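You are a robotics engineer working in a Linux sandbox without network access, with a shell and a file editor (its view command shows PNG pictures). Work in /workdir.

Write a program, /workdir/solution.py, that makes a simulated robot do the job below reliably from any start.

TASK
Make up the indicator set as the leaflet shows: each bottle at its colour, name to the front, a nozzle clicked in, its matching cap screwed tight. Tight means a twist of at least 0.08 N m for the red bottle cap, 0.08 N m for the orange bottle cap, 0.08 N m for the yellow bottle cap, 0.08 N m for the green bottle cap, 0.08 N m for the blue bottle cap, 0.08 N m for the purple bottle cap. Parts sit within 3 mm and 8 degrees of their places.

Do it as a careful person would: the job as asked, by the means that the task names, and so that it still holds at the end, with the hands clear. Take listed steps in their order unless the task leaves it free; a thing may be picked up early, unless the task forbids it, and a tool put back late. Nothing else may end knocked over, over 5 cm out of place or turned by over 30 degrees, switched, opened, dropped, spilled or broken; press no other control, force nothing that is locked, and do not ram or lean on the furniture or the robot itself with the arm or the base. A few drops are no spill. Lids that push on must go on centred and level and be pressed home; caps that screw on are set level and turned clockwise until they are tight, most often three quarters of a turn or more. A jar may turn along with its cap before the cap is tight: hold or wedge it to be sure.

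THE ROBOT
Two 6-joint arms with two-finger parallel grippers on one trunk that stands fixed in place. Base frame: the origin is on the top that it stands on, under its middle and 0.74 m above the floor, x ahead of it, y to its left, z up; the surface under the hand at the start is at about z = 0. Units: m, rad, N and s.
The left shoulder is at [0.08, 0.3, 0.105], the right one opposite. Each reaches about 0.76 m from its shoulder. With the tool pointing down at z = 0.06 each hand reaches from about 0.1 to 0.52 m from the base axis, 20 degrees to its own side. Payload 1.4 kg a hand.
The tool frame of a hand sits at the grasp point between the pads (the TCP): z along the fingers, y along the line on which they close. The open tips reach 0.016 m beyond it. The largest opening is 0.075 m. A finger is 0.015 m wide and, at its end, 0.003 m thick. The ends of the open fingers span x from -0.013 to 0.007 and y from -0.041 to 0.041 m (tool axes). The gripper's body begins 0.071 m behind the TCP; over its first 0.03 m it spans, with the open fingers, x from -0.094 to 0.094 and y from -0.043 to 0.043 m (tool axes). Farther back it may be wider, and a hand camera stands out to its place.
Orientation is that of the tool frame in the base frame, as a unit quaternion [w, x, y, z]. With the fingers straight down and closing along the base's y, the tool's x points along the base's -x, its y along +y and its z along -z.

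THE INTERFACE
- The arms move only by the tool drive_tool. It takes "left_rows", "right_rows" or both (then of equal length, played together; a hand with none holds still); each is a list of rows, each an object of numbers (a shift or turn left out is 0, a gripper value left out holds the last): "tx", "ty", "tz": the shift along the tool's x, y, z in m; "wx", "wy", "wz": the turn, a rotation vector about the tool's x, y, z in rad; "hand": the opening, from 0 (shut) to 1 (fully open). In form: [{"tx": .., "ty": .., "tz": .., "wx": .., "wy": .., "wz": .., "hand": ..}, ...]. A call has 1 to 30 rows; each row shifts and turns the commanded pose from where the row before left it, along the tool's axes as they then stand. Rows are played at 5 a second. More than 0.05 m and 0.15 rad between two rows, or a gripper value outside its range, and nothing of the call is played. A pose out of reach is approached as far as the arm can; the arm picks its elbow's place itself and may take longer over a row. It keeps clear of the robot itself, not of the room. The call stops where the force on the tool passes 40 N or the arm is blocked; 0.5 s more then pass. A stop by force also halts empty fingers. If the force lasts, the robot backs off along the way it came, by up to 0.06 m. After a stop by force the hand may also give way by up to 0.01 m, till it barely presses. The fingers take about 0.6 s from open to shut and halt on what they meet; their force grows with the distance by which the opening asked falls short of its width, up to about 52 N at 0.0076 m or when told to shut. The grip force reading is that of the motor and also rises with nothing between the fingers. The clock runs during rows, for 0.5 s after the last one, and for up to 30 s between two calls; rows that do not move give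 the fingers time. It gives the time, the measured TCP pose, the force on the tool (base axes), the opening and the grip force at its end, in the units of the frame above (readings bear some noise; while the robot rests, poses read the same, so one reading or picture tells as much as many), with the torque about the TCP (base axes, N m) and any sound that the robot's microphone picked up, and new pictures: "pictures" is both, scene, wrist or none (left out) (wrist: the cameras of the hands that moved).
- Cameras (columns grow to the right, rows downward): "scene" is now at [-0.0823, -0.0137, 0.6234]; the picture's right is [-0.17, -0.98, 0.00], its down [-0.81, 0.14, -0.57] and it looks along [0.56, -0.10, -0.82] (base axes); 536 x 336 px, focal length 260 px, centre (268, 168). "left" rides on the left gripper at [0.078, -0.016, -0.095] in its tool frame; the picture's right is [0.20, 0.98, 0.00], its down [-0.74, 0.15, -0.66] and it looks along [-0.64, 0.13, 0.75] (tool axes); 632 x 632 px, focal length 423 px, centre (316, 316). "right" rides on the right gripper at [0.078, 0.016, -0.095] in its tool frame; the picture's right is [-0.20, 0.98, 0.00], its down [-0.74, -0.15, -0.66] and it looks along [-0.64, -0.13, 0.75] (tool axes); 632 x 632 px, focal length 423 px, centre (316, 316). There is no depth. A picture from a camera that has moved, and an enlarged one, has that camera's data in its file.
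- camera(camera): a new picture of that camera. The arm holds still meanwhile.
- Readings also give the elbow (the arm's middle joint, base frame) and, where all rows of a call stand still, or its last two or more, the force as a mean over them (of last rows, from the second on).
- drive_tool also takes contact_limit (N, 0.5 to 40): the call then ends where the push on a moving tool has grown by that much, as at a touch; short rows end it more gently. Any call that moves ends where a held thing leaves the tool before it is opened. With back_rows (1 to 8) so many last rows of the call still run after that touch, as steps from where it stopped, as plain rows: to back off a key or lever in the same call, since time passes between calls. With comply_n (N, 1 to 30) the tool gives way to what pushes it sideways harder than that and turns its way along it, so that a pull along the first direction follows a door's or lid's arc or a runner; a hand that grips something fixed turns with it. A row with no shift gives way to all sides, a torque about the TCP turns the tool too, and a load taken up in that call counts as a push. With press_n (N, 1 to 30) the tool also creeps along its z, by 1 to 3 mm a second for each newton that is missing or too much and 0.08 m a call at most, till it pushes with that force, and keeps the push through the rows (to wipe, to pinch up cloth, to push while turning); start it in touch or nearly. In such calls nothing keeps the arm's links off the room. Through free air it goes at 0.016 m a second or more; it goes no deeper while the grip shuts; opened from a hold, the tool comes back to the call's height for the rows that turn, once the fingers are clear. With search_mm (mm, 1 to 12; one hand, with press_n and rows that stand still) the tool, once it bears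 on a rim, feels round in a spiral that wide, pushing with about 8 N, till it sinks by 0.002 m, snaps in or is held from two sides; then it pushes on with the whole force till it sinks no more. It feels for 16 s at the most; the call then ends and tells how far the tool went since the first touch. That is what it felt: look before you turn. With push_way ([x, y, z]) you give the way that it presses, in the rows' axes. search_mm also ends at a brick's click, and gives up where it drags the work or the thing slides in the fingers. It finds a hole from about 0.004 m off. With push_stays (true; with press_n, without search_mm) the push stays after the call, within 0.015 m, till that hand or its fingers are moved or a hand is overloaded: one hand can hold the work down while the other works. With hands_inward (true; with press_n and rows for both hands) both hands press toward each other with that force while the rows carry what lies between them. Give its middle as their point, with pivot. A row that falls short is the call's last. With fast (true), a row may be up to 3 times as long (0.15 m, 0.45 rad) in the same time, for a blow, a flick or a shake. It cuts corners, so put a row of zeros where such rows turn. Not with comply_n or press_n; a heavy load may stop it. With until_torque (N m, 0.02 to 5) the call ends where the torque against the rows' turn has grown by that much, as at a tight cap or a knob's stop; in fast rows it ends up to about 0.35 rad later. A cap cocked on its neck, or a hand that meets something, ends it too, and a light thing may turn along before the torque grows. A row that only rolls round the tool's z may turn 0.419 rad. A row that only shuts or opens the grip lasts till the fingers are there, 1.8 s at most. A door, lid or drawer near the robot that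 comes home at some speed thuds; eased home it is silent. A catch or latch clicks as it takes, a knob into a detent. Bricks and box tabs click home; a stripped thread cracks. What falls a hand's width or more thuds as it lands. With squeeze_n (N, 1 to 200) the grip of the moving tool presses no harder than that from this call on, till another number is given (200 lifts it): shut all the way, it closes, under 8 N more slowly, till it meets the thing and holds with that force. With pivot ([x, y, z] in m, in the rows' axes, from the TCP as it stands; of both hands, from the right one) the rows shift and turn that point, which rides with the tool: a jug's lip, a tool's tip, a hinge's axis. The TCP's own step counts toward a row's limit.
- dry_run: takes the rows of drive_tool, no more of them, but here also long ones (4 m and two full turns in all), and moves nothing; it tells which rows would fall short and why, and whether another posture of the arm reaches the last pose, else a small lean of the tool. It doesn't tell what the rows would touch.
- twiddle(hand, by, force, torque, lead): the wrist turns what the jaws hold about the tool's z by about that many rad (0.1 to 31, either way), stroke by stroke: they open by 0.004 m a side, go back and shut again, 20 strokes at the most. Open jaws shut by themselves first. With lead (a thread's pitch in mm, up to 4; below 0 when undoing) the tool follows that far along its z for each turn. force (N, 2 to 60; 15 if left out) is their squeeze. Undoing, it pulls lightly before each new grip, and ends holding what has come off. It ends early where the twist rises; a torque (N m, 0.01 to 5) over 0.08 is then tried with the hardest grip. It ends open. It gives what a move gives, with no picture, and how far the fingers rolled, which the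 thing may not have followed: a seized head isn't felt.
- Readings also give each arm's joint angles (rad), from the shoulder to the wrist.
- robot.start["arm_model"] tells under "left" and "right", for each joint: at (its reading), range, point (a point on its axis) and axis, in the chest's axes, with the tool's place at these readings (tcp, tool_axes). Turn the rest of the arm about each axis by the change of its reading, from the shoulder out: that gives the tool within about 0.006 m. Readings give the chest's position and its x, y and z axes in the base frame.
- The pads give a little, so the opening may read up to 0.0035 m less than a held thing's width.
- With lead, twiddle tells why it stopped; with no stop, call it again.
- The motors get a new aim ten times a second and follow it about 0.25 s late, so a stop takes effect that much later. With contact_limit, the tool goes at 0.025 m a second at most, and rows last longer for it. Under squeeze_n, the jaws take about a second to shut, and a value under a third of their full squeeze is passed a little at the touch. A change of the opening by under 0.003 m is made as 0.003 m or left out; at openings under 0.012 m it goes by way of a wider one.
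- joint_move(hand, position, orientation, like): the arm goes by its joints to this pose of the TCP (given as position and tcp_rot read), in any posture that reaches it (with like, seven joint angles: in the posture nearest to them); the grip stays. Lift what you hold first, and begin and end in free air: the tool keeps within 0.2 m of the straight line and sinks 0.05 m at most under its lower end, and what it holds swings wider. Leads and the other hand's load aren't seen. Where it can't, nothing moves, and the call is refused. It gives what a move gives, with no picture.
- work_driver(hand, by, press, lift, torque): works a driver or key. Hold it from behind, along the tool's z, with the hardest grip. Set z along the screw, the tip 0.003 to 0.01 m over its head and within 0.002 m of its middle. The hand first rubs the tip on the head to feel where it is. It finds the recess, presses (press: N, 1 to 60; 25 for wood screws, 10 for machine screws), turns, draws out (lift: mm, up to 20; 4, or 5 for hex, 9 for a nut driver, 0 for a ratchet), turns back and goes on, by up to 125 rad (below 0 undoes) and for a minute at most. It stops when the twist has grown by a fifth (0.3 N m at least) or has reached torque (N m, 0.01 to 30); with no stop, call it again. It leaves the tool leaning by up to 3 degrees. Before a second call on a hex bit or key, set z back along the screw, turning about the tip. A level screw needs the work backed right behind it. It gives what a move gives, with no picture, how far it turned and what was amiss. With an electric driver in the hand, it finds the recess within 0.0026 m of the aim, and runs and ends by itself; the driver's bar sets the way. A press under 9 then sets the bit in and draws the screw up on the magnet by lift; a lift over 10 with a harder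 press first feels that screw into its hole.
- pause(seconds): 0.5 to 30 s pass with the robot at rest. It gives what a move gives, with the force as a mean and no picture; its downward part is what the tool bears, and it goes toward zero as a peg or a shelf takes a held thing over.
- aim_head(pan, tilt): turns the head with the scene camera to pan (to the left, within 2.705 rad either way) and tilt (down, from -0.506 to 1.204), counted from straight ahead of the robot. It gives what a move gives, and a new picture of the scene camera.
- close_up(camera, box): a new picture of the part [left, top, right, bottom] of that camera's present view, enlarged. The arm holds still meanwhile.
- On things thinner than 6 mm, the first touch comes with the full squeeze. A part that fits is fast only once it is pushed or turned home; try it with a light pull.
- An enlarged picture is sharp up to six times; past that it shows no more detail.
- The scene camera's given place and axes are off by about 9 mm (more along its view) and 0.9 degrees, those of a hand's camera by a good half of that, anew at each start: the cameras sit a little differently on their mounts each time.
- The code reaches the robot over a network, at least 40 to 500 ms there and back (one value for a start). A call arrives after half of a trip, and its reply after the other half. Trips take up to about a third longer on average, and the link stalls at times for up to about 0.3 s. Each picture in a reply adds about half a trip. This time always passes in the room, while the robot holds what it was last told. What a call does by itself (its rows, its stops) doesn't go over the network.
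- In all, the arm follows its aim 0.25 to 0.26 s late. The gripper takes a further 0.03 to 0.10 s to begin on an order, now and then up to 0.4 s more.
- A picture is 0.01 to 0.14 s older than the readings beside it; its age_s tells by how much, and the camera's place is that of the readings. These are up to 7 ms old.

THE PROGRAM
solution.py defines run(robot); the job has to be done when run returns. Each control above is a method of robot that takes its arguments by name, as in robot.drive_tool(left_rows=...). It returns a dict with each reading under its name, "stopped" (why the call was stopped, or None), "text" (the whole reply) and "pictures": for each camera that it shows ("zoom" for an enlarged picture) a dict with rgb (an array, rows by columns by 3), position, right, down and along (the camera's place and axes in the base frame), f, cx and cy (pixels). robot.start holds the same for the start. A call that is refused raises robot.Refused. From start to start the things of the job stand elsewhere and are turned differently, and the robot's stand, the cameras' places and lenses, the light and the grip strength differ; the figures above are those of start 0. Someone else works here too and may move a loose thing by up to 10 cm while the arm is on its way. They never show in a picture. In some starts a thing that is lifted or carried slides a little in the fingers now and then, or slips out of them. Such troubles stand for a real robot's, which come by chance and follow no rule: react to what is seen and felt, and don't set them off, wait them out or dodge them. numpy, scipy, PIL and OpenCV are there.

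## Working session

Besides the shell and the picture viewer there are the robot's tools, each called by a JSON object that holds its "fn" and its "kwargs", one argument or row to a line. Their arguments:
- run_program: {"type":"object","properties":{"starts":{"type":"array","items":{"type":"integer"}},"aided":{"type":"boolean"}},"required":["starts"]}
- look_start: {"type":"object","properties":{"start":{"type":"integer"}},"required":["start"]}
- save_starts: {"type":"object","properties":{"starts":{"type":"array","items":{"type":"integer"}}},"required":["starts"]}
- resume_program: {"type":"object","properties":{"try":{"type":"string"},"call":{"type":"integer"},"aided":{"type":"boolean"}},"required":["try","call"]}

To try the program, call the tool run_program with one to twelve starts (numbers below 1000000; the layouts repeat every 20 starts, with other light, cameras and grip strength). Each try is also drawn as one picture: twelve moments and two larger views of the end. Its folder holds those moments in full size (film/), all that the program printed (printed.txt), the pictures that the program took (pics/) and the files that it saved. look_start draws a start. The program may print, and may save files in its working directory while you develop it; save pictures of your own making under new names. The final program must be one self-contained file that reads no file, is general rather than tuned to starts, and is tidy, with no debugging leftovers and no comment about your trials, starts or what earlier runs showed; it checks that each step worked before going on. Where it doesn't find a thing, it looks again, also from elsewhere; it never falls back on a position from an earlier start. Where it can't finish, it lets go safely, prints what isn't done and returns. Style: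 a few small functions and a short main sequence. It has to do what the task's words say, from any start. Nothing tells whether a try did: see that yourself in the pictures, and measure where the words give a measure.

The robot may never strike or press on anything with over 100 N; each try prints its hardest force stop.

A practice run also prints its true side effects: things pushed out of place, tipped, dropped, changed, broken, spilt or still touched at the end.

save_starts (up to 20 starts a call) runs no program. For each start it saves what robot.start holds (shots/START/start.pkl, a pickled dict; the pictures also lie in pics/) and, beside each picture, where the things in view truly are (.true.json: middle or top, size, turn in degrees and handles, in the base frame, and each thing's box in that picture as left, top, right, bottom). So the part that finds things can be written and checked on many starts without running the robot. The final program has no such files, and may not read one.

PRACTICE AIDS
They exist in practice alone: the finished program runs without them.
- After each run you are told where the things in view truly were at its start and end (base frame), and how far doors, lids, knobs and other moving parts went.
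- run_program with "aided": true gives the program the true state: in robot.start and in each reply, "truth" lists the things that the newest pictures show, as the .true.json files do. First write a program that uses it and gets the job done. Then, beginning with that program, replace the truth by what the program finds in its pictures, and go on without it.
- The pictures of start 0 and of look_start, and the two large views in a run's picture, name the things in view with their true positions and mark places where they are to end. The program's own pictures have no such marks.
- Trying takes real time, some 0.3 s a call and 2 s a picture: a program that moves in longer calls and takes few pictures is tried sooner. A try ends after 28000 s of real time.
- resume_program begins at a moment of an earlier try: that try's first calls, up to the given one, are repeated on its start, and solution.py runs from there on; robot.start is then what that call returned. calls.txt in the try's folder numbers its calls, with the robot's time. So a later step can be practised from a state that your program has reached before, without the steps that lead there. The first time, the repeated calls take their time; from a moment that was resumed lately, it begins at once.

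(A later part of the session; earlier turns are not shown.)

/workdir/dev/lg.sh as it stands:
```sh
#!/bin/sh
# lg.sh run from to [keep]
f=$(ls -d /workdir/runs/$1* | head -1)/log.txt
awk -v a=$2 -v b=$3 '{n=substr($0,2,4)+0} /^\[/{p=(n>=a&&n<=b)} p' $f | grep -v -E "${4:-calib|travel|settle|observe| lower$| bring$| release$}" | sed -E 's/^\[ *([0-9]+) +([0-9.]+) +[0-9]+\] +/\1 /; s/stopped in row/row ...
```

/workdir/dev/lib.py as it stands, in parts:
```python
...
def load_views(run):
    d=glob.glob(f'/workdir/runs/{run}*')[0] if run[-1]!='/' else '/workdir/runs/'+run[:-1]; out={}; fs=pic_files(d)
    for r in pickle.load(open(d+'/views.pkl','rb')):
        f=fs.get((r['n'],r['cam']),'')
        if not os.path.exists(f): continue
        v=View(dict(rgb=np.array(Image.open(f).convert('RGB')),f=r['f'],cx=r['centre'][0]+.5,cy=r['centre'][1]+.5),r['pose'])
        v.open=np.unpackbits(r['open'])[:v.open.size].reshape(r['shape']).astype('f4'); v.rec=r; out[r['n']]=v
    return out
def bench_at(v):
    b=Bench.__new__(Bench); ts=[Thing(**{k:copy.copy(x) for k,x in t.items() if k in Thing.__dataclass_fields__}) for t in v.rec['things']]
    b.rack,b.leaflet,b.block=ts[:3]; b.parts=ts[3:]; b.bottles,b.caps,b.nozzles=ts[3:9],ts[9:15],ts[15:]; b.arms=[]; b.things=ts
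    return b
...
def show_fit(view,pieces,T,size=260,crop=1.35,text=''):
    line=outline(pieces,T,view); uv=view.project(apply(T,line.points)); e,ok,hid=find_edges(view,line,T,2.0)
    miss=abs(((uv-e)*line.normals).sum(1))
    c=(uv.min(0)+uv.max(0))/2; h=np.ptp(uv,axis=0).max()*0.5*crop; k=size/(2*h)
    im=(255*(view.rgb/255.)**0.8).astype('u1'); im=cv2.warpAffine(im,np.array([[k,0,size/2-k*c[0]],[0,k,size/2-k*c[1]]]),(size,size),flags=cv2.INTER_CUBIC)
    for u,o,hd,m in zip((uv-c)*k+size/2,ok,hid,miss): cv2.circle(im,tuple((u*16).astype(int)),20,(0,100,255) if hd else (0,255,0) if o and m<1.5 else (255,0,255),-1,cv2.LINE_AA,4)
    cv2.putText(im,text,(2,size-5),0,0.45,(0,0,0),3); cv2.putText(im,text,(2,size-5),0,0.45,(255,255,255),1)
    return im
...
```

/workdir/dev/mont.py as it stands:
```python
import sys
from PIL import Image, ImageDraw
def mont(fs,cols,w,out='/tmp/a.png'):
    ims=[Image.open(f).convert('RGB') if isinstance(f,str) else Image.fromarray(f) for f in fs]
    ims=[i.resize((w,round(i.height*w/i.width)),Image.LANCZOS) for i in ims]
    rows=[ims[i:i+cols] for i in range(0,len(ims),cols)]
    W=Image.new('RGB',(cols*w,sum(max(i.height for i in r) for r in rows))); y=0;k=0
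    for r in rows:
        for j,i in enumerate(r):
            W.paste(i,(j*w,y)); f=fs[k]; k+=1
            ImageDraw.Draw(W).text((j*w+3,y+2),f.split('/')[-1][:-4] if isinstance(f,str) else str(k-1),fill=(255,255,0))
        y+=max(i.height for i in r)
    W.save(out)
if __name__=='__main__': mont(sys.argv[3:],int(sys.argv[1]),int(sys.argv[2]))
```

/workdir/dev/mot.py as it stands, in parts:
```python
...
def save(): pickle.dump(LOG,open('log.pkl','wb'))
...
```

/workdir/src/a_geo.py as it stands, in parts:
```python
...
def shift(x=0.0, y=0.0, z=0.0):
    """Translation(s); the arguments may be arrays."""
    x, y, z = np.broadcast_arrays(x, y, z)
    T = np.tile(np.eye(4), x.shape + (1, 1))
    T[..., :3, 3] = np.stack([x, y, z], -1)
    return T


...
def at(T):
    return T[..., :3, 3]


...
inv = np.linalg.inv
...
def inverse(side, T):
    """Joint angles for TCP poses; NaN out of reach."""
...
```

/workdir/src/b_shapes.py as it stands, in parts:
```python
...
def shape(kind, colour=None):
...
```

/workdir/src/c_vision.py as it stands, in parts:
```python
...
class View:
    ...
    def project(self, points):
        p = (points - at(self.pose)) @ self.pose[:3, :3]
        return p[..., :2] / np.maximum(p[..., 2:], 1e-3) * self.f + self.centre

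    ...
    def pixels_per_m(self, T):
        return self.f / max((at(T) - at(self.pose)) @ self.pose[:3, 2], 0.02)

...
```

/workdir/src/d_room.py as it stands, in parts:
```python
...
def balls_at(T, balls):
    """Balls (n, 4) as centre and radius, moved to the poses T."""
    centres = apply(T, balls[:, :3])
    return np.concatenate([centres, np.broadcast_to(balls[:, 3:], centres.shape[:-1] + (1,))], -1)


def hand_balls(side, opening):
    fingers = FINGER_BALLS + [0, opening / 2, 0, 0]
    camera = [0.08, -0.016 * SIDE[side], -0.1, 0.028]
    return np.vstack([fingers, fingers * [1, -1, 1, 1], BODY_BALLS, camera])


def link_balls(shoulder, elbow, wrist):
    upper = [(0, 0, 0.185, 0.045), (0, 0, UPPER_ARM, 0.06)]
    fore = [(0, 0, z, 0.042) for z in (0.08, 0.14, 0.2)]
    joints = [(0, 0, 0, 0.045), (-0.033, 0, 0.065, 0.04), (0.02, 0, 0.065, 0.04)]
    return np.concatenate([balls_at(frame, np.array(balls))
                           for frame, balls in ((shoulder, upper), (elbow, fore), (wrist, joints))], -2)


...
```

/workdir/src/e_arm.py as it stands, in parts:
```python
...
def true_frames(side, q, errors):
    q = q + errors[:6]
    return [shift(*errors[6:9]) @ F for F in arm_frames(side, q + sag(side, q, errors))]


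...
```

View /tmp/a.png

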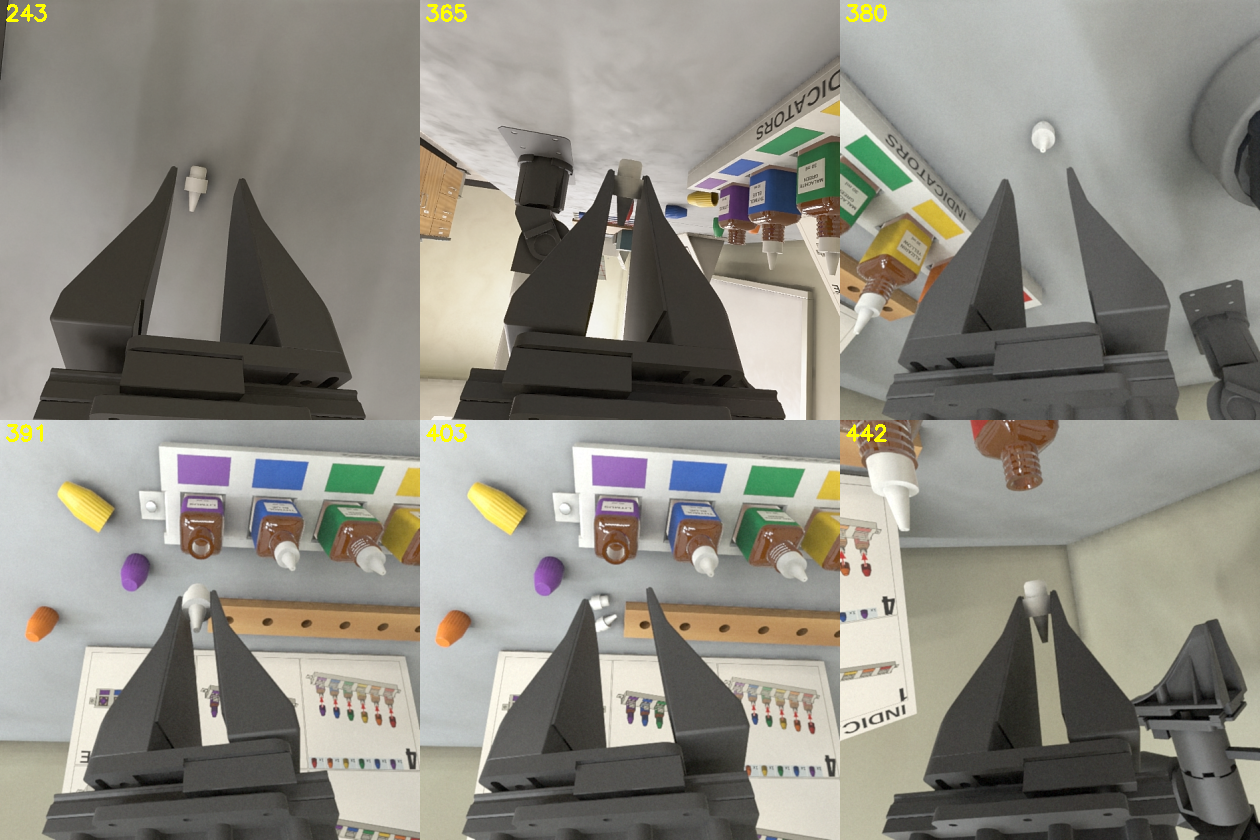

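```bash
cd /workdir && grep -h "leant" runs/0*/log.txt | cut -c1-200 | head; cat > /tmp/q.py <<'E'
import sys; sys.path.insert(0,'/workdir/dev')
from lib import *
V=load_views('023_start24/')
s=pickle.load(open('runs/023_start24/snap_rack_bottle5.pkl','rb'))
st,rs=pickle.load(open('runs/023_start24/replies.pkl','rb'))
R={n:r for n,_,_,r in rs}
A=s['arms'][0]; r=R[248]
T=shift(*r['left_position']); T[:3,:3]=Rotation.from_quat(np.roll(r['left_tcp_rot'],-1)).as_matrix(); q=inverse('left',T); print(q)
F=true_frames('left',q,A['errors'])
for f in F: print(at(f))
rack=s['things'][0]['pose']; print('rack',at(rack))
top=at(rack@shift(0,2.5*0.058,0.081)); print(top)
for name,f in zip('shoulder elbow wrist hand tool'.split(),F): print(name,(inv(f)@np.r_[top,1])[:3]*1e3, 'down', f[2,:3]*-1)
ims=[]
for n in (391,):
    v=V[n]; b=bench_at(v); p=b.things[v.rec['load']]
    ims.append(show_fit(v,shape('nozzle','shaded'),p.pose,400,2.2,str(n)))
for n,v in V.items():
    if 250<n<350 and v.rec['load']:
        b=bench_at(v); p=b.things[v.rec['load']]; ims.append(show_fit(v,shape('nozzle','shaded'),p.pose,400,2.2,str(n)))
Image.fromarray(np.hstack(ims[:3])).save('/tmp/a.png')
E
python3 /tmp/q.py; ls runs/023_start24/film
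```

```text
[ 313  636.8   730]    call drive_tool right {'search_mm': 4, 'press_n': 25} tool (265.9,-146.3,102.1 h-28 l101.3) w13.7 F [-0.3, 0.2, -0.4] g 31.5 stop: stopped in row 2 (right hand): the arm was blo
[ 321  658.4   750]    call drive_tool right {'search_mm': 4, 'press_n': 25} tool (260.7,-145.9,102.8 h-30 l101.6) w13.7 F [0.4, -0.2, 0.7] g 31.4 stop: stopped in row 2 (right hand): the arm was bloc
[ 328  686.8   775]    call drive_tool right {'search_mm': 4, 'press_n': 25} tool (260.5,-150.5,98.6 h-27 l102.1) w13.7 F [1.3, -0.5, 8.2] g 31.3 stop:  {'the right tool went since the first touch': [
[  26   53.3    76]  call drive_tool right {'contact_limit': 4} tool (265.2,-147.3,102.7 h-28 l101.2) w13.9 F [-0.5, -0.1, 0.2] g 0.1 stop: stopped in row 22 (right hand): the force on the tool change
[ 123  309.8   358]  call drive_tool left {} tool (216.0,424.7,103.7 h-69 l142.3) w14.4 F [-0.7, -0.2, -0.2] g 0.1 stop: stopped in row 10 (left hand): the arm was blocked; the commanded pose is n {'t
[ 141  365.6   419]  call drive_tool left {'contact_limit': 3} tool (442.5,517.7,62.9 h97 l117.2) w14.4 F [-0.9, 0.1, 2.9] g 0.1 stop:  {'the left wrist leant on something, up to 10 N': '', 'stops so 
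[ 156  406.1   466]  call drive_tool left {'contact_limit': 3} tool (387.5,522.9,66.7 h109 l114.5) w14.4 F [-1.4, 1.4, 2.5] g 0.0 stop:  {'the left wrist leant on something, up to 13 N': '', 'stops so
[ 244  383.4   624]     call drive_tool left {'contact_limit': 8} tool (227.7,253.2,27.7 h91 l147.6) w29.8 F [-0.7, 1.0, 2.5] g 0.0 stop:  {'the left forearm leant on something, up to 14 N': ''}
[ 248  386.8   631]     call drive_tool left {} tool (231.9,249.1,27.1 h91 l148.0) w29.8 F [-0.6, -0.1, 1.3] g 0.3 stop: stopped in row 1 (left hand): the arm was blocked (forearm on something out {'t
[ 251  390.1   638]     call drive_tool left {'squeeze_n': 35} tool (231.2,249.6,20.5 h91 l148.1) w0.0 F [-1.2, 1.0, 4.0] g 15.4 stop:  {'the left forearm leant on something, up to 24 N': '', 'hardest
[-0.7762  0.1767  2.2812  1.0555 -0.3834  0.6175]
[0.0669 0.2823 0.1063]
[0.101  0.2479 0.3658]
[0.2427 0.105  0.2138]
[0.2236 0.1243 0.1449]
[0.232  0.2493 0.0271]
rack [ 0.2707 -0.0608  0.    ]
[0.2717 0.0842 0.081 ]
shoulder [284.5986   5.9496  27.4109] down [ 0.1834 -0.     -0.983 ]
elbow [ 84.739    5.9496 360.2639] down [ 0.7979 -0.      0.6028]
wrist [-81.4325   5.9496 110.577 ] down [-0.3672 -0.      0.9301]
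hand [-68.6751  44.8007  35.7933] down [-0.5267 -0.0581  0.8481]
tool [-112.6751   44.8007 -130.5067] down [-0.5267 -0.0581  0.8481]
00_0s.png
01_39s.png
02_78s.png
03_117s.png
04_169s.png
05_237s.png
06_363s.png
07_511s.png
08_696s.png
09_827s.png
10_966s.png
11_1120s.png
```

View /tmp/a.png

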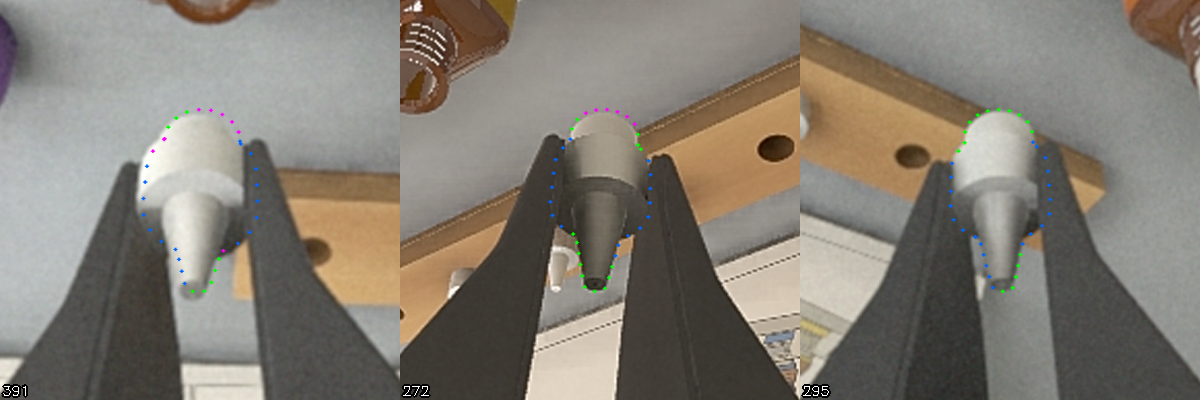

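```bash
cd /workdir && for r in 018_start25 019_start21 023_start24 023_start27; do echo $r; grep -B1 "search_mm" runs/$r/log.txt | grep call | sed -E "s/^\[ *([0-9]+) +([0-9.]+) +[0-9]+\] +call drive_tool/\1 \2/; s/'hardest[^}]*//; s/the (left|right) tool went since the first touch/went/; s/stopped in row.*\{/TOUCH {/; s/, 'stops so far': [0-9]+//; s/\{'search_mm': //; s/'press_n': //; s/\{'contact_limit': 5\}/cl/" | cut -c1-190; done
```

```text
018_start25
70 141.3 left cl tool (263.4,74.5,63.7 h-180 l179.2) w31.5 F [0.1, 0.7, -0.9] g 22.5 stop: TOUCH {}
71 159.6 left 4, 8} tool (263.1,73.4,53.0 h180 l178.7) w31.5 F [-0.7, 1.6, 7.5] g 22.1 stop:  {'went': [-0.0003, -0.0002, 0.0001]}
204 408.0 left cl tool (265.8,134.9,105.4 h150 l170.4) w13.7 F [0.5, 0.4, 1.2] g 34.6 stop: TOUCH {}
205 413.9 left 4, 25} tool (265.2,135.3,98.8 h150 l168.4) w13.7 F [0.9, -1.0, 2.7] g 33.7 stop: TOUCH {'went': [-0.001, 0.0005, -0.0063], 'heard': 'snap'}
221 442.3 left cl tool (268.0,76.3,106.4 h135 l171.2) w13.7 F [0.7, -0.3, 0.4] g 31.4 stop: TOUCH {}
222 448.8 left 4, 25} tool (267.3,76.9,99.0 h135 l168.2) w13.7 F [1.1, -0.2, 0.9] g 30.7 stop: TOUCH {'went': [-0.0008, 0.0007, -0.0069], 'heard': 'snap'}
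246 487.9 right cl tool (268.3,16.2,105.8 h-135 l170.3) w13.7 F [0.5, -0.2, -0.2] g 32.0 stop: TOUCH {}
247 495.0 right 4, 25} tool (268.2,15.4,99.4 h-135 l168.7) w13.7 F [0.1, 0.3, 2.2] g 31.9 stop: TOUCH {'went': [-0.001, -0.0008, -0.0059], 'heard': 'snap'}
263 523.0 right cl tool (267.1,-43.8,106.2 h-135 l170.3) w13.7 F [-1.4, -1.8, -0.2] g 33.7 stop: TOUCH {}
264 529.8 right 4, 25} tool (267.0,-44.4,99.2 h-135 l168.6) w13.7 F [-1.1, -0.2, 2.1] g 33.7 stop: TOUCH {'went': [-0.0007, -0.0007, -0.0065], 'heard': 'snap'}
280 561.5 right cl tool (271.7,-98.1,104.9 h-150 l179.6) w13.7 F [0.3, -0.3, 0.1] g 34.0 stop: TOUCH {}
281 568.5 right 4, 25} tool (270.6,-99.1,98.6 h-150 l179.0) w13.7 F [0.7, 0.1, 1.5] g 34.4 stop: TOUCH {'went': [-0.0011, -0.0007, -0.0059], 'heard': 'snap'}
312 627.7 right cl tool (262.1,-149.8,101.3 h-29 l105.6) w13.7 F [-0.6, -0.3, -0.4] g 31.4 stop: TOUCH {}
313 636.8 right 4, 25} tool (265.9,-146.3,102.1 h-28 l101.3) w13.7 F [-0.3, 0.2, -0.4] g 31.5 stop: TOUCH {'went': [0.0033, 0.0029, 0.0011], 'the right forearm leant on something, up to 21 N
320 648.5 right cl tool (262.4,-149.7,102.1 h-29 l104.5) w13.7 F [0.5, 0.2, 0.8] g 31.4 stop: TOUCH {'stops so far': 1}
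321 658.4 right 4, 25} tool (260.7,-145.9,102.8 h-30 l101.6) w13.7 F [0.4, -0.2, 0.7] g 31.4 stop: TOUCH {'went': [-0.0022, 0.0032, 0.0028], 'the right forearm leant on something, up to 45 N
327 668.7 right cl tool (262.8,-150.3,103.0 h-29 l105.2) w13.7 F [0.2, 0.3, -0.6] g 31.2 stop: TOUCH {}
328 686.8 right 4, 25} tool (260.5,-150.5,98.6 h-27 l102.1) w13.7 F [1.3, -0.5, 8.2] g 31.3 stop:  {'went': [-0.0022, 0.0013, -0.0008], 'the right forearm leant on something, up to 10 N': ''
019_start21
023_start24
160 249.7 right cl tool (270.6,-149.7,64.9 h-91 l179.1) w31.5 F [0.1, 0.2, 0.5] g 23.6 stop: TOUCH {}
161 254.8 right 4, 8} tool (269.5,-148.8,52.0 h-90 l178.5) w31.5 F [-0.2, 0.3, -0.9] g 22.8 stop: TOUCH {'went': [-0.0007, 0.0003, -0.0127]}
281 430.4 left cl tool (269.8,28.5,106.7 h135 l170.6) w13.6 F [-0.2, -0.1, 0.4] g 35.3 stop: TOUCH {}
282 446.8 left 4, 25} tool (268.6,28.3,99.3 h135 l170.4) w13.6 F [0.4, 0.1, -0.3] g 35.1 stop: TOUCH {'went': [-0.0012, 0.0009, -0.0063], 'heard': 'snap', }
301 475.1 right cl tool (270.7,-32.3,106.7 h-135 l170.5) w13.6 F [-2.1, -2.2, -1.0] g 33.7 stop: TOUCH {}
302 481.4 right 4, 25} tool (269.6,-32.7,99.6 h-136 l169.2) w13.6 F [-0.3, -0.1, 2.0] g 34.3 stop: TOUCH {'went': [-0.0005, -0.0008, -0.0063], 'heard': 'snap', }
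319 504.8 right cl tool (268.5,-91.8,106.5 h-135 l170.0) w13.8 F [-2.2, -1.3, -0.5] g 32.1 stop: TOUCH {}
320 510.6 right 4, 25} tool (268.2,-92.6,99.3 h-135 l168.2) w13.8 F [-0.2, -0.3, 2.9] g 31.9 stop: TOUCH {'went': [-0.0008, -0.0016, -0.0066], 'heard': 'snap', }
340 536.4 right cl tool (268.0,-148.5,107.1 h-150 l179.7) w13.8 F [0.0, 0.3, 0.6] g 31.1 stop: TOUCH {}
341 553.8 right 4, 25} tool (267.6,-148.2,106.3 h-151 l179.7) w13.8 F [-0.1, -1.3, 8.8] g 30.6 stop:  {'went': [-0.0002, 0.0001, -0.0001], }
348 563.1 right cl tool (269.7,-147.7,105.6 h-150 l179.1) w13.8 F [0.3, -0.1, 0.3] g 31.1 stop: TOUCH {}
349 569.7 right 4, 25} tool (268.3,-148.8,99.2 h-151 l179.4) w13.8 F [0.7, -0.4, 0.8] g 31.5 stop: TOUCH {'went': [-0.0015, -0.0007, -0.006], 'heard': 'snap', }
399 643.0 right cl tool (269.1,-206.1,104.4 h-165 l179.9) w13.6 F [0.1, -0.1, 1.5] g 33.3 stop: TOUCH {}
400 660.3 right 4, 25} tool (268.9,-205.8,103.5 h-164 l179.3) w13.6 F [0.3, -0.7, 10.4] g 33.1 stop:  {'went': [-0.0003, -0.0001, 0.0], }
451 735.8 right cl tool (266.1,81.5,99.5 h-138 l121.4) w13.8 F [-0.9, -0.1, 3.6] g 31.8 stop:  {}
452 753.0 right 4, 25} tool (264.3,74.5,95.8 h-145 l114.3) w13.8 F [-0.9, -0.3, 8.1] g 31.9 stop:  {'went': [-0.0016, -0.0075, -0.0024], }
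463 766.2 right cl tool (267.0,83.9,101.1 h-138 l120.9) w13.8 F [1.1, -1.4, 1.5] g 32.3 stop: TOUCH {}
464 784.2 right 4, 25} tool (268.6,72.6,95.5 h-152 l109.8) w13.8 F [-1.7, -2.6, 7.9] g 32.2 stop:  {'went': [0.0003, -0.0117, -0.0031], }
475 796.5 right cl tool (267.7,82.4,101.0 h-136 l133.8) w13.6 F [-0.3, 0.0, 2.4] g 32.3 stop:  {}
476 814.0 right 4, 25} tool (267.6,83.8,96.2 h-140 l125.7) w13.6 F [-1.4, -2.1, 8.4] g 32.2 stop:  {'went': [0.0009, -0.0023, -0.0034], }
504 858.4 right cl tool (265.7,-208.5,99.3 h-150 l122.1) w13.6 F [-0.5, -1.1, 2.6] g 34.1 stop:  {}
505 871.5 right 4, 25} tool (256.4,-205.8,93.5 h-145 l112.7) w13.6 F [-1.0, -1.8, 7.5] g 33.9 stop:  {'went': [-0.0099, 0.001, -0.0028], }
023_start27
156 284.4 right cl tool (287.5,-160.6,64.5 h-179 l179.4) w31.6 F [0.3, -0.8, -0.7] g 25.7 stop: TOUCH {}
157 302.6 right 4, 8} tool (287.3,-160.2,51.9 h-179 l179.0) w31.6 F [2.2, -1.5, 9.0] g 25.7 stop:  {'went': [-0.0002, 0.0001, 0.0]}
210 404.5 left cl tool (289.1,71.0,104.6 h150 l178.8) w13.7 F [0.0, 0.1, -0.1] g 30.9 stop: TOUCH {}
211 411.4 left 4, 25} tool (287.7,71.6,98.5 h150 l178.7) w13.7 F [-0.4, 0.6, -0.3] g 31.8 stop: TOUCH {'went': [-0.0011, 0.0013, -0.0057], 'heard': 'snap'}
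232 443.8 left cl tool (290.5,13.2,104.7 h-165 l179.1) w13.7 F [-0.1, -0.1, 0.4] g 32.0 stop: TOUCH {}
233 450.4 left 4, 25} tool (287.8,13.6,98.4 h-165 l177.6) w13.7 F [0.8, -1.1, 1.6] g 32.1 stop: TOUCH {'went': [-0.0013, 0.0006, -0.0059], 'heard': 'snap'}
280 526.5 left cl tool (284.9,-44.2,102.8 h137 l121.9) w13.7 F [-0.6, 0.9, 1.5] g 33.0 stop: TOUCH {}
281 543.0 left 4, 25} tool (281.8,-34.4,97.1 h150 l110.4) w13.7 F [-1.7, 1.0, 8.7] g 32.2 stop:  {'went': [0.0006, 0.0103, -0.003]}
294 559.9 left cl tool (286.2,-44.2,103.0 h137 l121.7) w13.7 F [-0.3, 0.5, 0.6] g 32.3 stop: TOUCH {}
295 576.1 left 4, 25} tool (280.7,-36.1,96.9 h151 l110.6) w13.7 F [-0.5, -0.2, 7.1] g 32.7 stop:  {'went': [-0.0039, 0.0074, -0.0032]}
308 593.9 left cl tool (279.0,-38.6,95.8 h-45 l98.0) w13.7 F [0.1, 0.0, 1.2] g 32.9 stop:  {}
309 612.7 left 4, 25} tool (270.7,-36.0,98.4 h-50 l91.1) w13.7 F [-2.0, 4.4, 20.1] g 32.6 stop:  {'went': [-0.0034, 0.0064, 0.0082]}
333 658.7 right cl tool (287.6,-105.2,106.1 h-150 l171.5) w13.7 F [-0.8, -0.1, 1.1] g 33.1 stop: TOUCH {}
334 665.4 right 4, 25} tool (286.8,-106.0,99.8 h-150 l169.4) w13.7 F [-0.2, -0.1, 0.9] g 33.0 stop: TOUCH {'went': [-0.0011, -0.0005, -0.0063], 'heard': 'snap'}
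354 695.1 right cl tool (287.7,-162.9,106.8 h-150 l170.8) w13.7 F [-0.8, -0.4, 0.3] g 32.2 stop: TOUCH {}
355 700.8 right 4, 25} tool (287.5,-163.2,99.7 h-150 l168.9) w13.7 F [0.3, 0.6, 0.7] g 31.8 stop: TOUCH {'went': [-0.0011, -0.0007, -0.006], 'heard': 'snap'}
410 794.2 right cl tool (287.6,-219.6,105.3 h-165 l169.8) w13.7 F [-0.3, 0.5, -0.7] g 33.2 stop: TOUCH {}
411 811.9 right 4, 25} tool (288.1,-219.7,105.0 h-165 l167.9) w13.7 F [-0.6, -0.9, 9.6] g 33.0 stop:  {'went': [0.0001, 0.0, 0.0001]}
435 852.1 right cl tool (287.7,-46.0,106.3 h-135 l170.4) w13.7 F [0.4, 1.6, 0.2] g 33.0 stop: TOUCH {}
436 858.4 right 4, 25} tool (286.5,-46.9,99.9 h-135 l167.9) w13.7 F [-0.3, 0.1, 2.1] g 33.2 stop: TOUCH {'went': [-0.0009, -0.0013, -0.0061], 'heard': 'snap'}
494 962.6 right cl tool (286.1,69.5,104.7 h-1 l127.4) w23.8 F [0.6, 0.1, -0.4] g 26.7 stop: TOUCH {}
495 981.0 right 4, 5} tool (290.1,71.2,105.1 h-7 l123.1) w23.8 F [-3.5, 1.6, 6.3] g 27.4 stop:  {'went': [0.0034, 0.0001, 0.0015]}
507 996.8 right cl tool (285.9,70.7,113.9 h-1 l126.6) w23.8 F [-0.3, -1.3, 0.5] g 27.2 stop: TOUCH {}
508 1015.0 right 4, 5} tool (285.4,68.8,110.9 h-7 l122.2) w23.8 F [0.1, 0.6, 6.0] g 26.4 stop:  {'went': [-0.0016, -0.0023, -0.0001]}
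514 1024.5 right cl tool (283.3,70.6,96.6 h0 l129.9) w23.8 F [-0.3, -0.9, 0.1] g 27.2 stop: TOUCH {}
515 1041.9 right 4, 5} tool (283.0,69.5,94.5 h-0 l124.7) w23.8 F [0.0, 0.4, 5.1] g 27.0 stop:  {'went': [0.001, -0.0008, -0.0005]}
698 1407.1 right cl tool (287.9,-45.7,102.7 h-150 l169.0) w23.8 F [0.0, -0.2, 0.3] g 30.8 stop: TOUCH {}
699 1418.4 right 4, 5} tool (287.2,-47.5,96.8 h-150 l168.4) w23.8 F [1.1, 1.5, 0.7] g 30.5 stop: TOUCH {'went': [0.0003, -0.0026, -0.0057]}
1014 2038.3 right cl tool (285.3,-103.3,107.4 h-180 l170.4) w24.2 F [-1.9, -1.5, -1.1] g 31.2 stop: TOUCH {}
1015 2056.0 right 4, 5} tool (286.3,-103.3,101.9 h180 l169.9) w24.2 F [-1.7, -0.8, 6.1] g 31.7 stop:  {'went': [-0.0002, 0.0006, -0.0001]}
```

```bash
cd /workdir && cat > /tmp/q.py <<'E'
import sys; sys.path.insert(0,'/workdir/dev')
from lib import *
def post(run,n,side,snap):
    s=pickle.load(open(f'runs/{run}/{snap}.pkl','rb')); st,rs=pickle.load(open(f'runs/{run}/replies.pkl','rb')); r={n:r for n,_,_,r in rs}[n]
    T=shift(*r[side+'_position']); T[:3,:3]=Rotation.from_quat(np.roll(r[side+'_tcp_rot'],-1)).as_matrix(); q=inverse(side,T)
    return q,true_frames(side,q,s['arms'][side=='right']['errors']),s,r
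for n in (313,321,328):
    q,F,s,r=post('018_start25',n,'right','snap_fit_nozzle4'); print(n,q,[ (at(f)*1e3).round() for f in F]); print([l for l in r['text'].split('\n') if 'leant' in l or 'stopped' in l])
    for name,f in zip('shoulder elbow wrist hand tool'.split(),F): print('  ',name,'down',-f[2,:3],'pole',(inv(f)@np.r_[0,0,f[2,3],1])[:3]*1e3)
V=load_views('023_start24/')
ims=[]
for n in (442,455):
    v=V[n]; q,F,s,r=post('023_start24',n,'left','snap_fit_nozzle4')
    im=(255*(v.rgb/255.)**0.5).astype('u1'); B=np.vstack([link_balls(*F[:3]),balls_at(F[4],hand_balls('left',0.03))[-30:]])
    k=2.4; im=cv2.resize(im[330:632,380:632],None,fx=k,fy=k,interpolation=cv2.INTER_CUBIC)
    if n==455:
      for b in B:
        u=(v.project(b[:3])-[380,330])*k; cv2.circle(im,tuple(u.astype(int).tolist()),int(k*b[3]*v.pixels_per_m(shift(*b[:3]))),(0,255,255),1)
    ims.append(im)
Image.fromarray(np.hstack(ims)).save('/tmp/a.png')
E
python3 /tmp/q.py
```

```text
313 [ 1.3277  0.4877  2.2525  1.2886  1.2245 -0.8449] [array([  63., -284.,  105.]), array([  91., -163.,  338.]), array([125., -15., 138.]), array([112., -71.,  92.]), array([ 266., -147.,  102.])]
['the right forearm leant on something, up to 21 N', 'stopped in row 2 (right hand): the arm was blocked (forearm on something outside); the commanded pose is now the measured one']
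   shoulder down [ 0.4689 -0.     -0.8832] pole [231.8417 125.2733 123.0816]
   elbow down [ 0.6057 -0.      0.7957] pole [-110.3602  125.2733   84.0081]
   wrist down [-0.7869 -0.      0.617 ] pole [  8.6755 125.2733  11.0646]
   hand down [-0.9731 -0.1215  0.1959] pole [ -24.404   -13.9225 -129.828 ]
   tool down [-0.9731 -0.1215  0.1959] pole [ -58.4498  -12.6793 -298.1324]
321 [ 1.351   0.5097  2.2276  1.361   1.1813 -0.8126] [array([  62., -284.,  105.]), array([  88., -158.,  335.]), array([120.,  -8., 135.]), array([107., -68.,  94.]), array([ 260., -145.,  103.])]
['the right forearm leant on something, up to 45 N', 'stopped in row 2 (right hand): the arm was blocked (forearm on something outside); the commanded pose is now the measured one']
   shoulder down [ 0.4882 -0.     -0.8728] pole [231.5666 118.6583 129.5243]
   elbow down [ 0.6082 -0.      0.7938] pole [-108.3166  118.6583   82.989 ]
   wrist down [-0.8277 -0.      0.5612] pole [  9.5018 118.6583  14.0123]
   hand down [-0.966  -0.1626  0.201 ] pole [ -24.018   -10.4734 -123.9241]
   tool down [-0.966  -0.1626  0.201 ] pole [ -59.2435   -8.9962 -292.0495]
328 [ 1.3507  0.4733  2.2777  1.2518  1.2119 -0.7949] [array([  62., -284.,  105.]), array([  87., -166.,  340.]), array([117., -19., 138.]), array([106., -74.,  91.]), array([ 260., -150.,   99.])]
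['the right forearm leant on something, up to 10 N']
   shoulder down [ 0.4561 -0.     -0.8899] pole [236.0952 118.7446 120.9943]
   elbow down [ 0.5972 -0.      0.8021] pole [-116.2151  118.7446   86.5265]
   wrist down [-0.7705 -0.      0.6374] pole [  3.6478 118.7446   4.4098]
   hand down [-0.9765 -0.0493  0.21  ] pole [ -25.9007  -20.0361 -125.1375]
   tool down [-0.9765 -0.0493  0.21  ] pole [ -62.0491  -19.6396 -293.1261]
```

View /tmp/a.png

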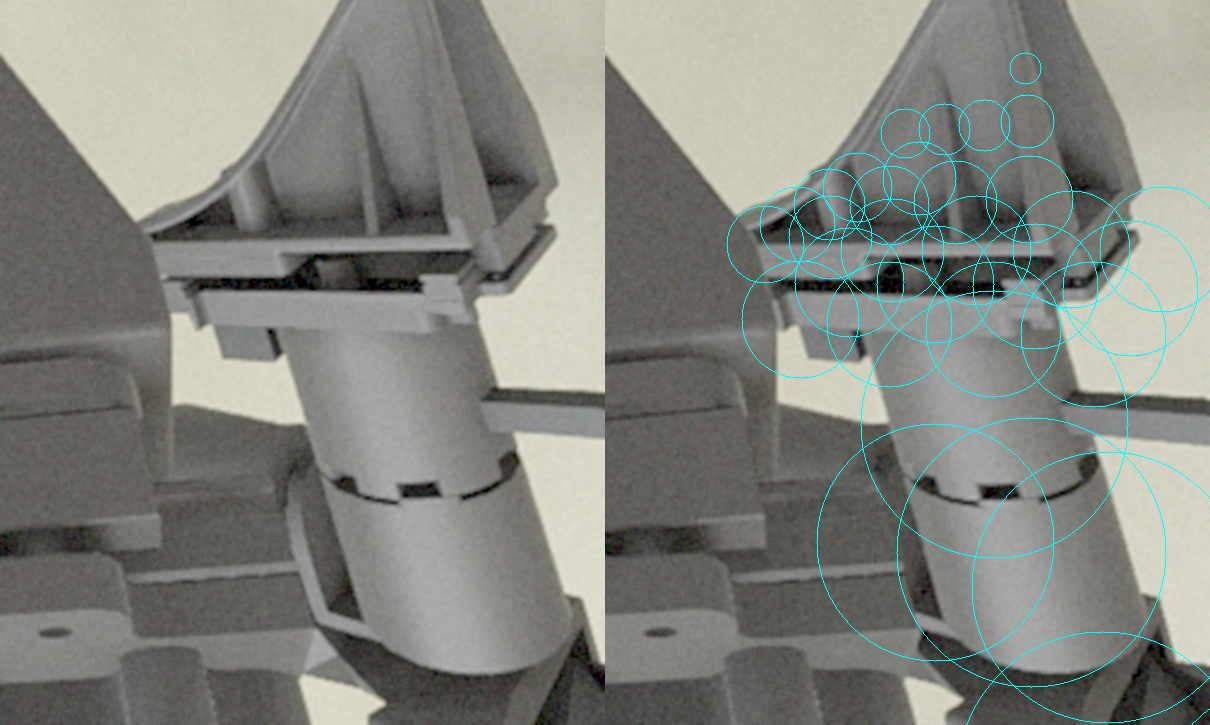

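```bash
cd /workdir && W=230 sh dev/lg.sh 023_start27 309 326 'travel|xx|settle' ; echo ...;  W=230 sh dev/lg.sh 023_start27 356 422 'travel|xx|settle|calib' ; echo ...; W=230 sh dev/lg.sh 023_start27 438 482 'travel|xx|settle|calib'
```

```text
309 left {'search_mm': 4, 'press_n': 25} tool (270.7,-36.0,98.4 h-50 l91.1) w13.7 F [-2.0, 4.4, 20.1] g 32.6 stop:  {'went': [-0.0034, 0.0064, 0.0082]}
310 FAIL set_in the nozzle does not go into its place
310 FAIL fit_nozzle the nozzle does not go into its place
310 recover
311 put_down
311 bring
314 hold [ 0.   0.1 -0.  -0.1  0.6  0.1] foot [-0.2 -0.1 0.2 | -0.5 0.3 -0.1] score 0.80 shown 0.47
314 observe cpu 0.4  LOST []
314 lower
315 left {'cl': 5} tool (188.4,179.8,34.2 h-120 l169.6) w13.7 F [-0.7, -1.6, 1.3] g 32.0 
316 left {'cl': 5} tool (189.7,179.4,24.8 h-120 l169.6) w13.7 F [0.6, -0.3, 0.4] g 32.6 stop: row 6 TOUCH {}
316 release
319 fit_nozzle 3
319 set_in nozzle
319 plan nozzle (364.6,-175.2,8.0 h6 l0.0) [0. 0. 0. 0.] right cost 1.58 (362.5,-176.0,33.6 h-159 l170.0) spot None cpu 0.1
319 pick nozzle
322 observe cpu 0.7 nozzle 1.6; nozzle 1.0; nozzle 2.4 LOST []
324 right {'cl': 8} tool (360.4,-174.4,35.4 h-160 l169.9) w31.6 F [0.9, 1.0, 0.6] g 0.1 
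326 right {'squeeze_n': 35} tool (359.5,-174.7,32.6 h-160 l170.2) w13.7 F [0.3, 0.7, 1.3] g 32.7 
...
358 rise nozzle 2.4 [-0.0 -0.2 2.4 | 0.2 0.7 -0.0] score 1.00 shown 1.00
358 SNAP fit_nozzle4
358 fit_nozzle 5
358 set_in nozzle
358 plan nozzle (182.7,167.3,7.5 h60 l90.0) [0. 0. 0. 0.] left cost 5.34 (192.3,184.0,18.8 h-120 l150.0) spot (160.0,-30.0,2.0 h-60 l15.0) cpu 1.5
358 pick nozzle
362 observe cpu 0.3 nozzle 2.2 LOST []
364 left {'cl': 8} tool (193.4,186.3,21.8 h-119 l149.9) w29.6 F [0.5, 1.4, 4.4] g 0.2 
371 left {'squeeze_n': 35} tool (183.0,182.8,20.4 h-119 l148.3) w13.7 F [2.2, 3.6, 10.3] g 30.3 
372 put_down
372 bring
375 hold [-0.1 -0.  -0.1 -0.  -0.1  0. ] foot [0.0 -0.1 0.2 | -0.1 -0.1 -0.0] score 0.41 shown 0.54
375 observe cpu 0.5 orange cap 14.4; yellow cap 14.7; blue cap 14.9 LOST []
375 lower
377 left {'cl': 5} tool (153.5,-22.0,30.6 h120 l134.6) w13.7 F [0.2, 0.3, 1.1] g 31.0 
379 left {'cl': 5} tool (153.6,-22.9,27.6 h120 l134.7) w13.7 F [0.0, -0.6, 0.5] g 30.8 stop: row 2 TOUCH {}
379 release
385 observe cpu 0.5  LOST []
388 observe cpu 0.6 yellow cap 13.3; blue cap 11.9 LOST []
390 observe cpu 0.6 block 0.0; orange cap 14.3; blue cap 2.8; purple cap 0.0; nozzle 0.0; nozzle NEW (156.6,-26.5,0.0 h-0 l0.0) LOST []
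390 plan nozzle (156.6,-26.5,0.0 h-0 l0.0) [0. 0. 0. 0.] right cost 0.94 (156.0,-28.7,25.6 h-105 l170.0) spot None cpu 0.1
390 pick nozzle
393 observe cpu 0.2 nozzle 1.2 LOST []
394 right {'cl': 8} tool (155.1,-28.1,21.7 h-105 l170.3) w30.0 F [0.1, -0.9, 4.0] g 0.0 
399 right {'squeeze_n': 35} tool (156.9,-26.9,27.3 h-106 l169.8) w13.7 F [0.3, 1.2, 0.3] g 33.1 
400 bring
403 hold [-0.3  0.1 -0.1 -0.  -0.3  0. ] foot [0.4 0.2 0.2 | 0.1 -0.3 -0.0] score 0.48 shown 0.64
403 lower
405 right {'cl': 5} tool (289.9,-220.1,116.5 h-165 l170.5) w13.7 F [-0.5, 0.3, 0.2] g 32.9 
410 right {'cl': 5} tool (287.6,-219.6,105.3 h-165 l169.8) w13.7 F [-0.3, 0.5, -0.7] g 33.2 stop: row 7 TOUCH {}
411 right {'search_mm': 4, 'press_n': 25} tool (288.1,-219.7,105.0 h-165 l167.9) w13.7 F [-0.6, -0.9, 9.6] g 33.0 stop:  {'went': [0.0001, 0.0, 0.0001]}
411 release
414 rise nozzle inf [0.1 -0.1 2.8 | 0.7 0.5 0.0] score 0.43 shown 1.00
414 FAIL set_in the nozzle has not stayed in its place
414 FAIL fit_nozzle the nozzle has not stayed in its place
414 recover
414 check_set
416 rise nozzle 1.5 [-0.1 0.1 1.5 | -0.8 -0.2 -0.0] score 1.00 shown 1.00
416 rise nozzle 1.1 [0.1 0.3 1.1 | -1.2 0.6 0.0] score 1.00 shown 1.00
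416 rise yellow bottle 0.2 [0.0 0.1 0.2 | -0.6 0.3 -0.5] score 0.96 shown 1.00
416 rise nozzle 1.7 [-0.0 0.1 1.7 | -0.4 -0.0 0.0] score 1.00 shown 1.00
416 rise nozzle 1.5 [0.0 0.2 1.5 | -0.6 0.1 0.0] score 1.00 shown 1.00
416 rise purple bottle 2.2 [-0.1 -0.1 2.2 | -0.3 0.3 -0.4] score 0.75 shown 1.00
416 fit_nozzle 2
418 observe cpu 0.6 orange cap 2.4; blue cap 2.0; purple cap 3.3 LOST []
420 observe cpu 1.0 orange cap 0.3; blue cap 0.3; purple cap 0.6; nozzle 0.0 LOST []
422 observe cpu 0.7 block 0.0; orange cap 0.0; blue cap 0.0; purple cap 0.0; nozzle 0.0; nozzle NEW (348.2,-253.0,0.0 h-0 l0.0) LOST []
422 set_in nozzle
422 plan nozzle (351.6,-84.2,8.0 h5 l0.0) [0. 0. 0. 0.] right cost 1.85 (349.8,-85.5,33.6 h-145 l170.0) spot None cpu 0.0
422 pick nozzle
...
439 rise nozzle 1.4 [0.1 -0.1 1.4 | -0.0 1.0 -0.1] score 0.97 shown 1.00
439 SNAP fit_nozzle2
439 fit_nozzle 5
439 set_in nozzle
439 plan nozzle (348.2,-253.0,0.0 h-0 l0.0) [0. 0. 0. 0.] right cost 1.25 (346.6,-254.6,25.6 h-135 l170.0) spot None cpu 0.1
439 pick nozzle
442 observe cpu 0.7 block 0.0; purple cap 1.1 LOST ['nozzle']
442 FAIL pick the nozzle is not where it was
442 FAIL set_in the nozzle is not where it was
442 FAIL fit_nozzle the nozzle is not where it was
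442 recover
443 check_set
445 rise nozzle 1.5 [-0.1 0.1 1.5 | -0.7 -0.2 -0.0] score 0.97 shown 1.00
445 rise nozzle 1.9 [-0.0 0.2 1.9 | -1.3 0.1 0.0] score 1.00 shown 1.00
445 rise nozzle 0.5 [0.1 0.4 0.5 | -0.7 0.1 0.0] score 0.97 shown 1.00
445 rise nozzle 1.7 [-0.0 0.1 1.7 | -0.4 -0.0 0.0] score 1.00 shown 1.00
445 rise nozzle 1.5 [0.0 0.2 1.5 | -0.6 0.1 0.0] score 0.97 shown 1.00
445 rise purple bottle 2.1 [-0.1 -0.1 2.1 | -0.3 0.3 -0.4] score 0.75 shown 1.00
445 fit_nozzle 5
447 observe cpu 1.4 orange cap 0.0; yellow cap 1.7; blue cap 1.3; purple cap 0.0; green cap NEW (482.2,-428.6,0.0 h2 l0.0) LOST []
449 observe cpu 1.0 orange cap 0.0; yellow cap 1.6; green cap 2.2; blue cap 1.5; purple cap 0.0 LOST []
451 observe cpu 0.8 orange cap 0.0; purple cap 0.0; red cap NEW (359.7,-502.1,12.5 h-173 l90.0); nozzle NEW (340.5,-250.7,7.5 h-21 l90.0) LOST []
451 set_in nozzle
451 plan nozzle (340.5,-250.7,7.5 h-21 l90.0) [0. 0. 0. 0.] right cost 6.51 (352.4,-255.3,20.5 h159 l180.0) spot (203.4,-187.8,7.5 h150 l90.0) cpu 1.3
451 pick nozzle
453 observe cpu 1.3 orange cap 0.0; purple cap 0.4 LOST ['nozzle']
453 FAIL pick the nozzle is not where it was
453 FAIL set_in the nozzle is not where it was
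453 FAIL fit_nozzle the nozzle is not where it was
453 recover
454 check_set
456 rise nozzle 1.5 [-0.1 0.1 1.5 | -0.8 -0.2 -0.0] score 1.00 shown 1.00
456 rise nozzle 1.9 [-0.0 0.2 1.9 | -1.3 0.1 0.0] score 1.00 shown 1.00
456 rise nozzle 0.4 [0.1 0.4 0.4 | -0.7 0.1 0.0] score 0.97 shown 1.00
456 rise nozzle 1.7 [-0.0 0.1 1.7 | -0.4 -0.1 0.0] score 1.00 shown 1.00
456 rise nozzle 1.5 [0.0 0.2 1.5 | -0.6 0.1 0.0] score 0.97 shown 1.00
456 rise purple bottle 2.2 [-0.1 -0.1 2.2 | -0.3 0.3 -0.4] score 0.77 shown 1.00
456 fit_nozzle 5
458 observe cpu 0.7 red cap 8.7; orange cap 0.6; yellow cap 1.2; blue cap 0.9; purple cap 0.0 LOST []
460 observe cpu 0.7 red cap 0.1; orange cap 0.1; yellow cap 0.0; blue cap 0.1; purple cap 0.0 LOST []
462 observe cpu 0.8 red cap 0.0; orange cap 2.6; purple cap 0.0; nozzle NEW (340.5,-250.6,7.5 h-21 l90.0) LOST []
462 set_in nozzle
462 plan nozzle (340.5,-250.6,7.5 h-21 l90.0) [0. 0. 0. 0.] right cost 7.63 (348.3,-253.7,19.7 h159 l160.0) spot (190.0,-315.5,7.5 h90 l90.0) cpu 1.3
462 pick nozzle
464 observe cpu 0.4 purple cap 0.4 LOST []
464 FAIL pick the nozzle is not where it was
464 FAIL set_in the nozzle is not where it was
464 FAIL fit_nozzle the nozzle is not where it was
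464 recover
465 check_set
467 rise nozzle 1.5 [-0.1 0.1 1.5 | -0.8 -0.2 -0.0] score 1.00 shown 1.00
467 rise nozzle 1.1 [0.1 0.2 1.1 | -1.2 0.6 0.0] score 1.00 shown 1.00
467 rise nozzle 1.1 [-0.1 0.4 1.1 | -0.8 -0.4 0.0] score 0.97 shown 1.00
467 rise nozzle 1.7 [-0.0 0.1 1.7 | -0.4 -0.0 0.0] score 1.00 shown 1.00
467 rise nozzle 1.5 [0.0 0.2 1.5 | -0.6 0.1 0.0] score 1.00 shown 1.00
467 rise purple bottle 2.2 [-0.1 -0.1 2.2 | -0.4 0.3 -0.5] score 0.75 shown 1.00
467 fit_nozzle 5
469 observe cpu 0.9 orange cap 2.8; yellow cap 0.3; blue cap 0.4; purple cap 0.0 LOST []
471 observe cpu 0.8 orange cap 0.1; yellow cap 0.2; blue cap 0.1; purple cap 0.0 LOST []
473 observe cpu 0.6 red cap 8.3; orange cap 0.0; purple cap 0.0; nozzle NEW (340.3,-250.6,7.5 h-21 l90.0) LOST []
473 set_in nozzle
473 plan nozzle (340.3,-250.6,7.5 h-21 l90.0) [0. 0. 0. 0.] right cost 8.62 (352.2,-255.3,20.5 h159 l180.0) spot (203.4,-187.8,7.5 h150 l90.0) cpu 1.2
473 pick nozzle
475 observe cpu 1.5 orange cap 0.2; purple cap 0.2 LOST ['nozzle']
475 FAIL pick the nozzle is not where it was
475 FAIL set_in the nozzle is not where it was
475 FAIL fit_nozzle the nozzle is not where it was
475 recover
476 check_set
478 rise nozzle 1.5 [-0.1 0.1 1.5 | -0.8 -0.2 -0.0] score 1.00 shown 1.00
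478 rise nozzle 1.9 [-0.0 0.2 1.9 | -1.3 0.1 -0.0] score 1.00 shown 1.00
478 rise nozzle 0.4 [0.1 0.4 0.4 | -0.7 0.1 0.0] score 0.97 shown 1.00
478 rise nozzle 1.7 [-0.0 0.1 1.7 | -0.4 -0.0 0.0] score 1.00 shown 1.00
478 rise nozzle 1.5 [0.0 0.2 1.5 | -0.6 0.1 0.0] score 0.97 shown 1.00
478 rise purple bottle 2.2 [-0.1 -0.1 2.2 | -0.3 0.3 -0.5] score 0.75 shown 1.00
478 screw_cap 0
478 set_in red cap
478 plan red cap (359.7,-501.6,12.5 h-172 l90.0) [0. 0. 0. 0.] right cost 5.26 (341.2,-504.2,19.4 h-172 l140.0) spot None cpu 1.1
478 pick red cap
481 observe cpu 0.7 red cap 6.1 LOST []
```

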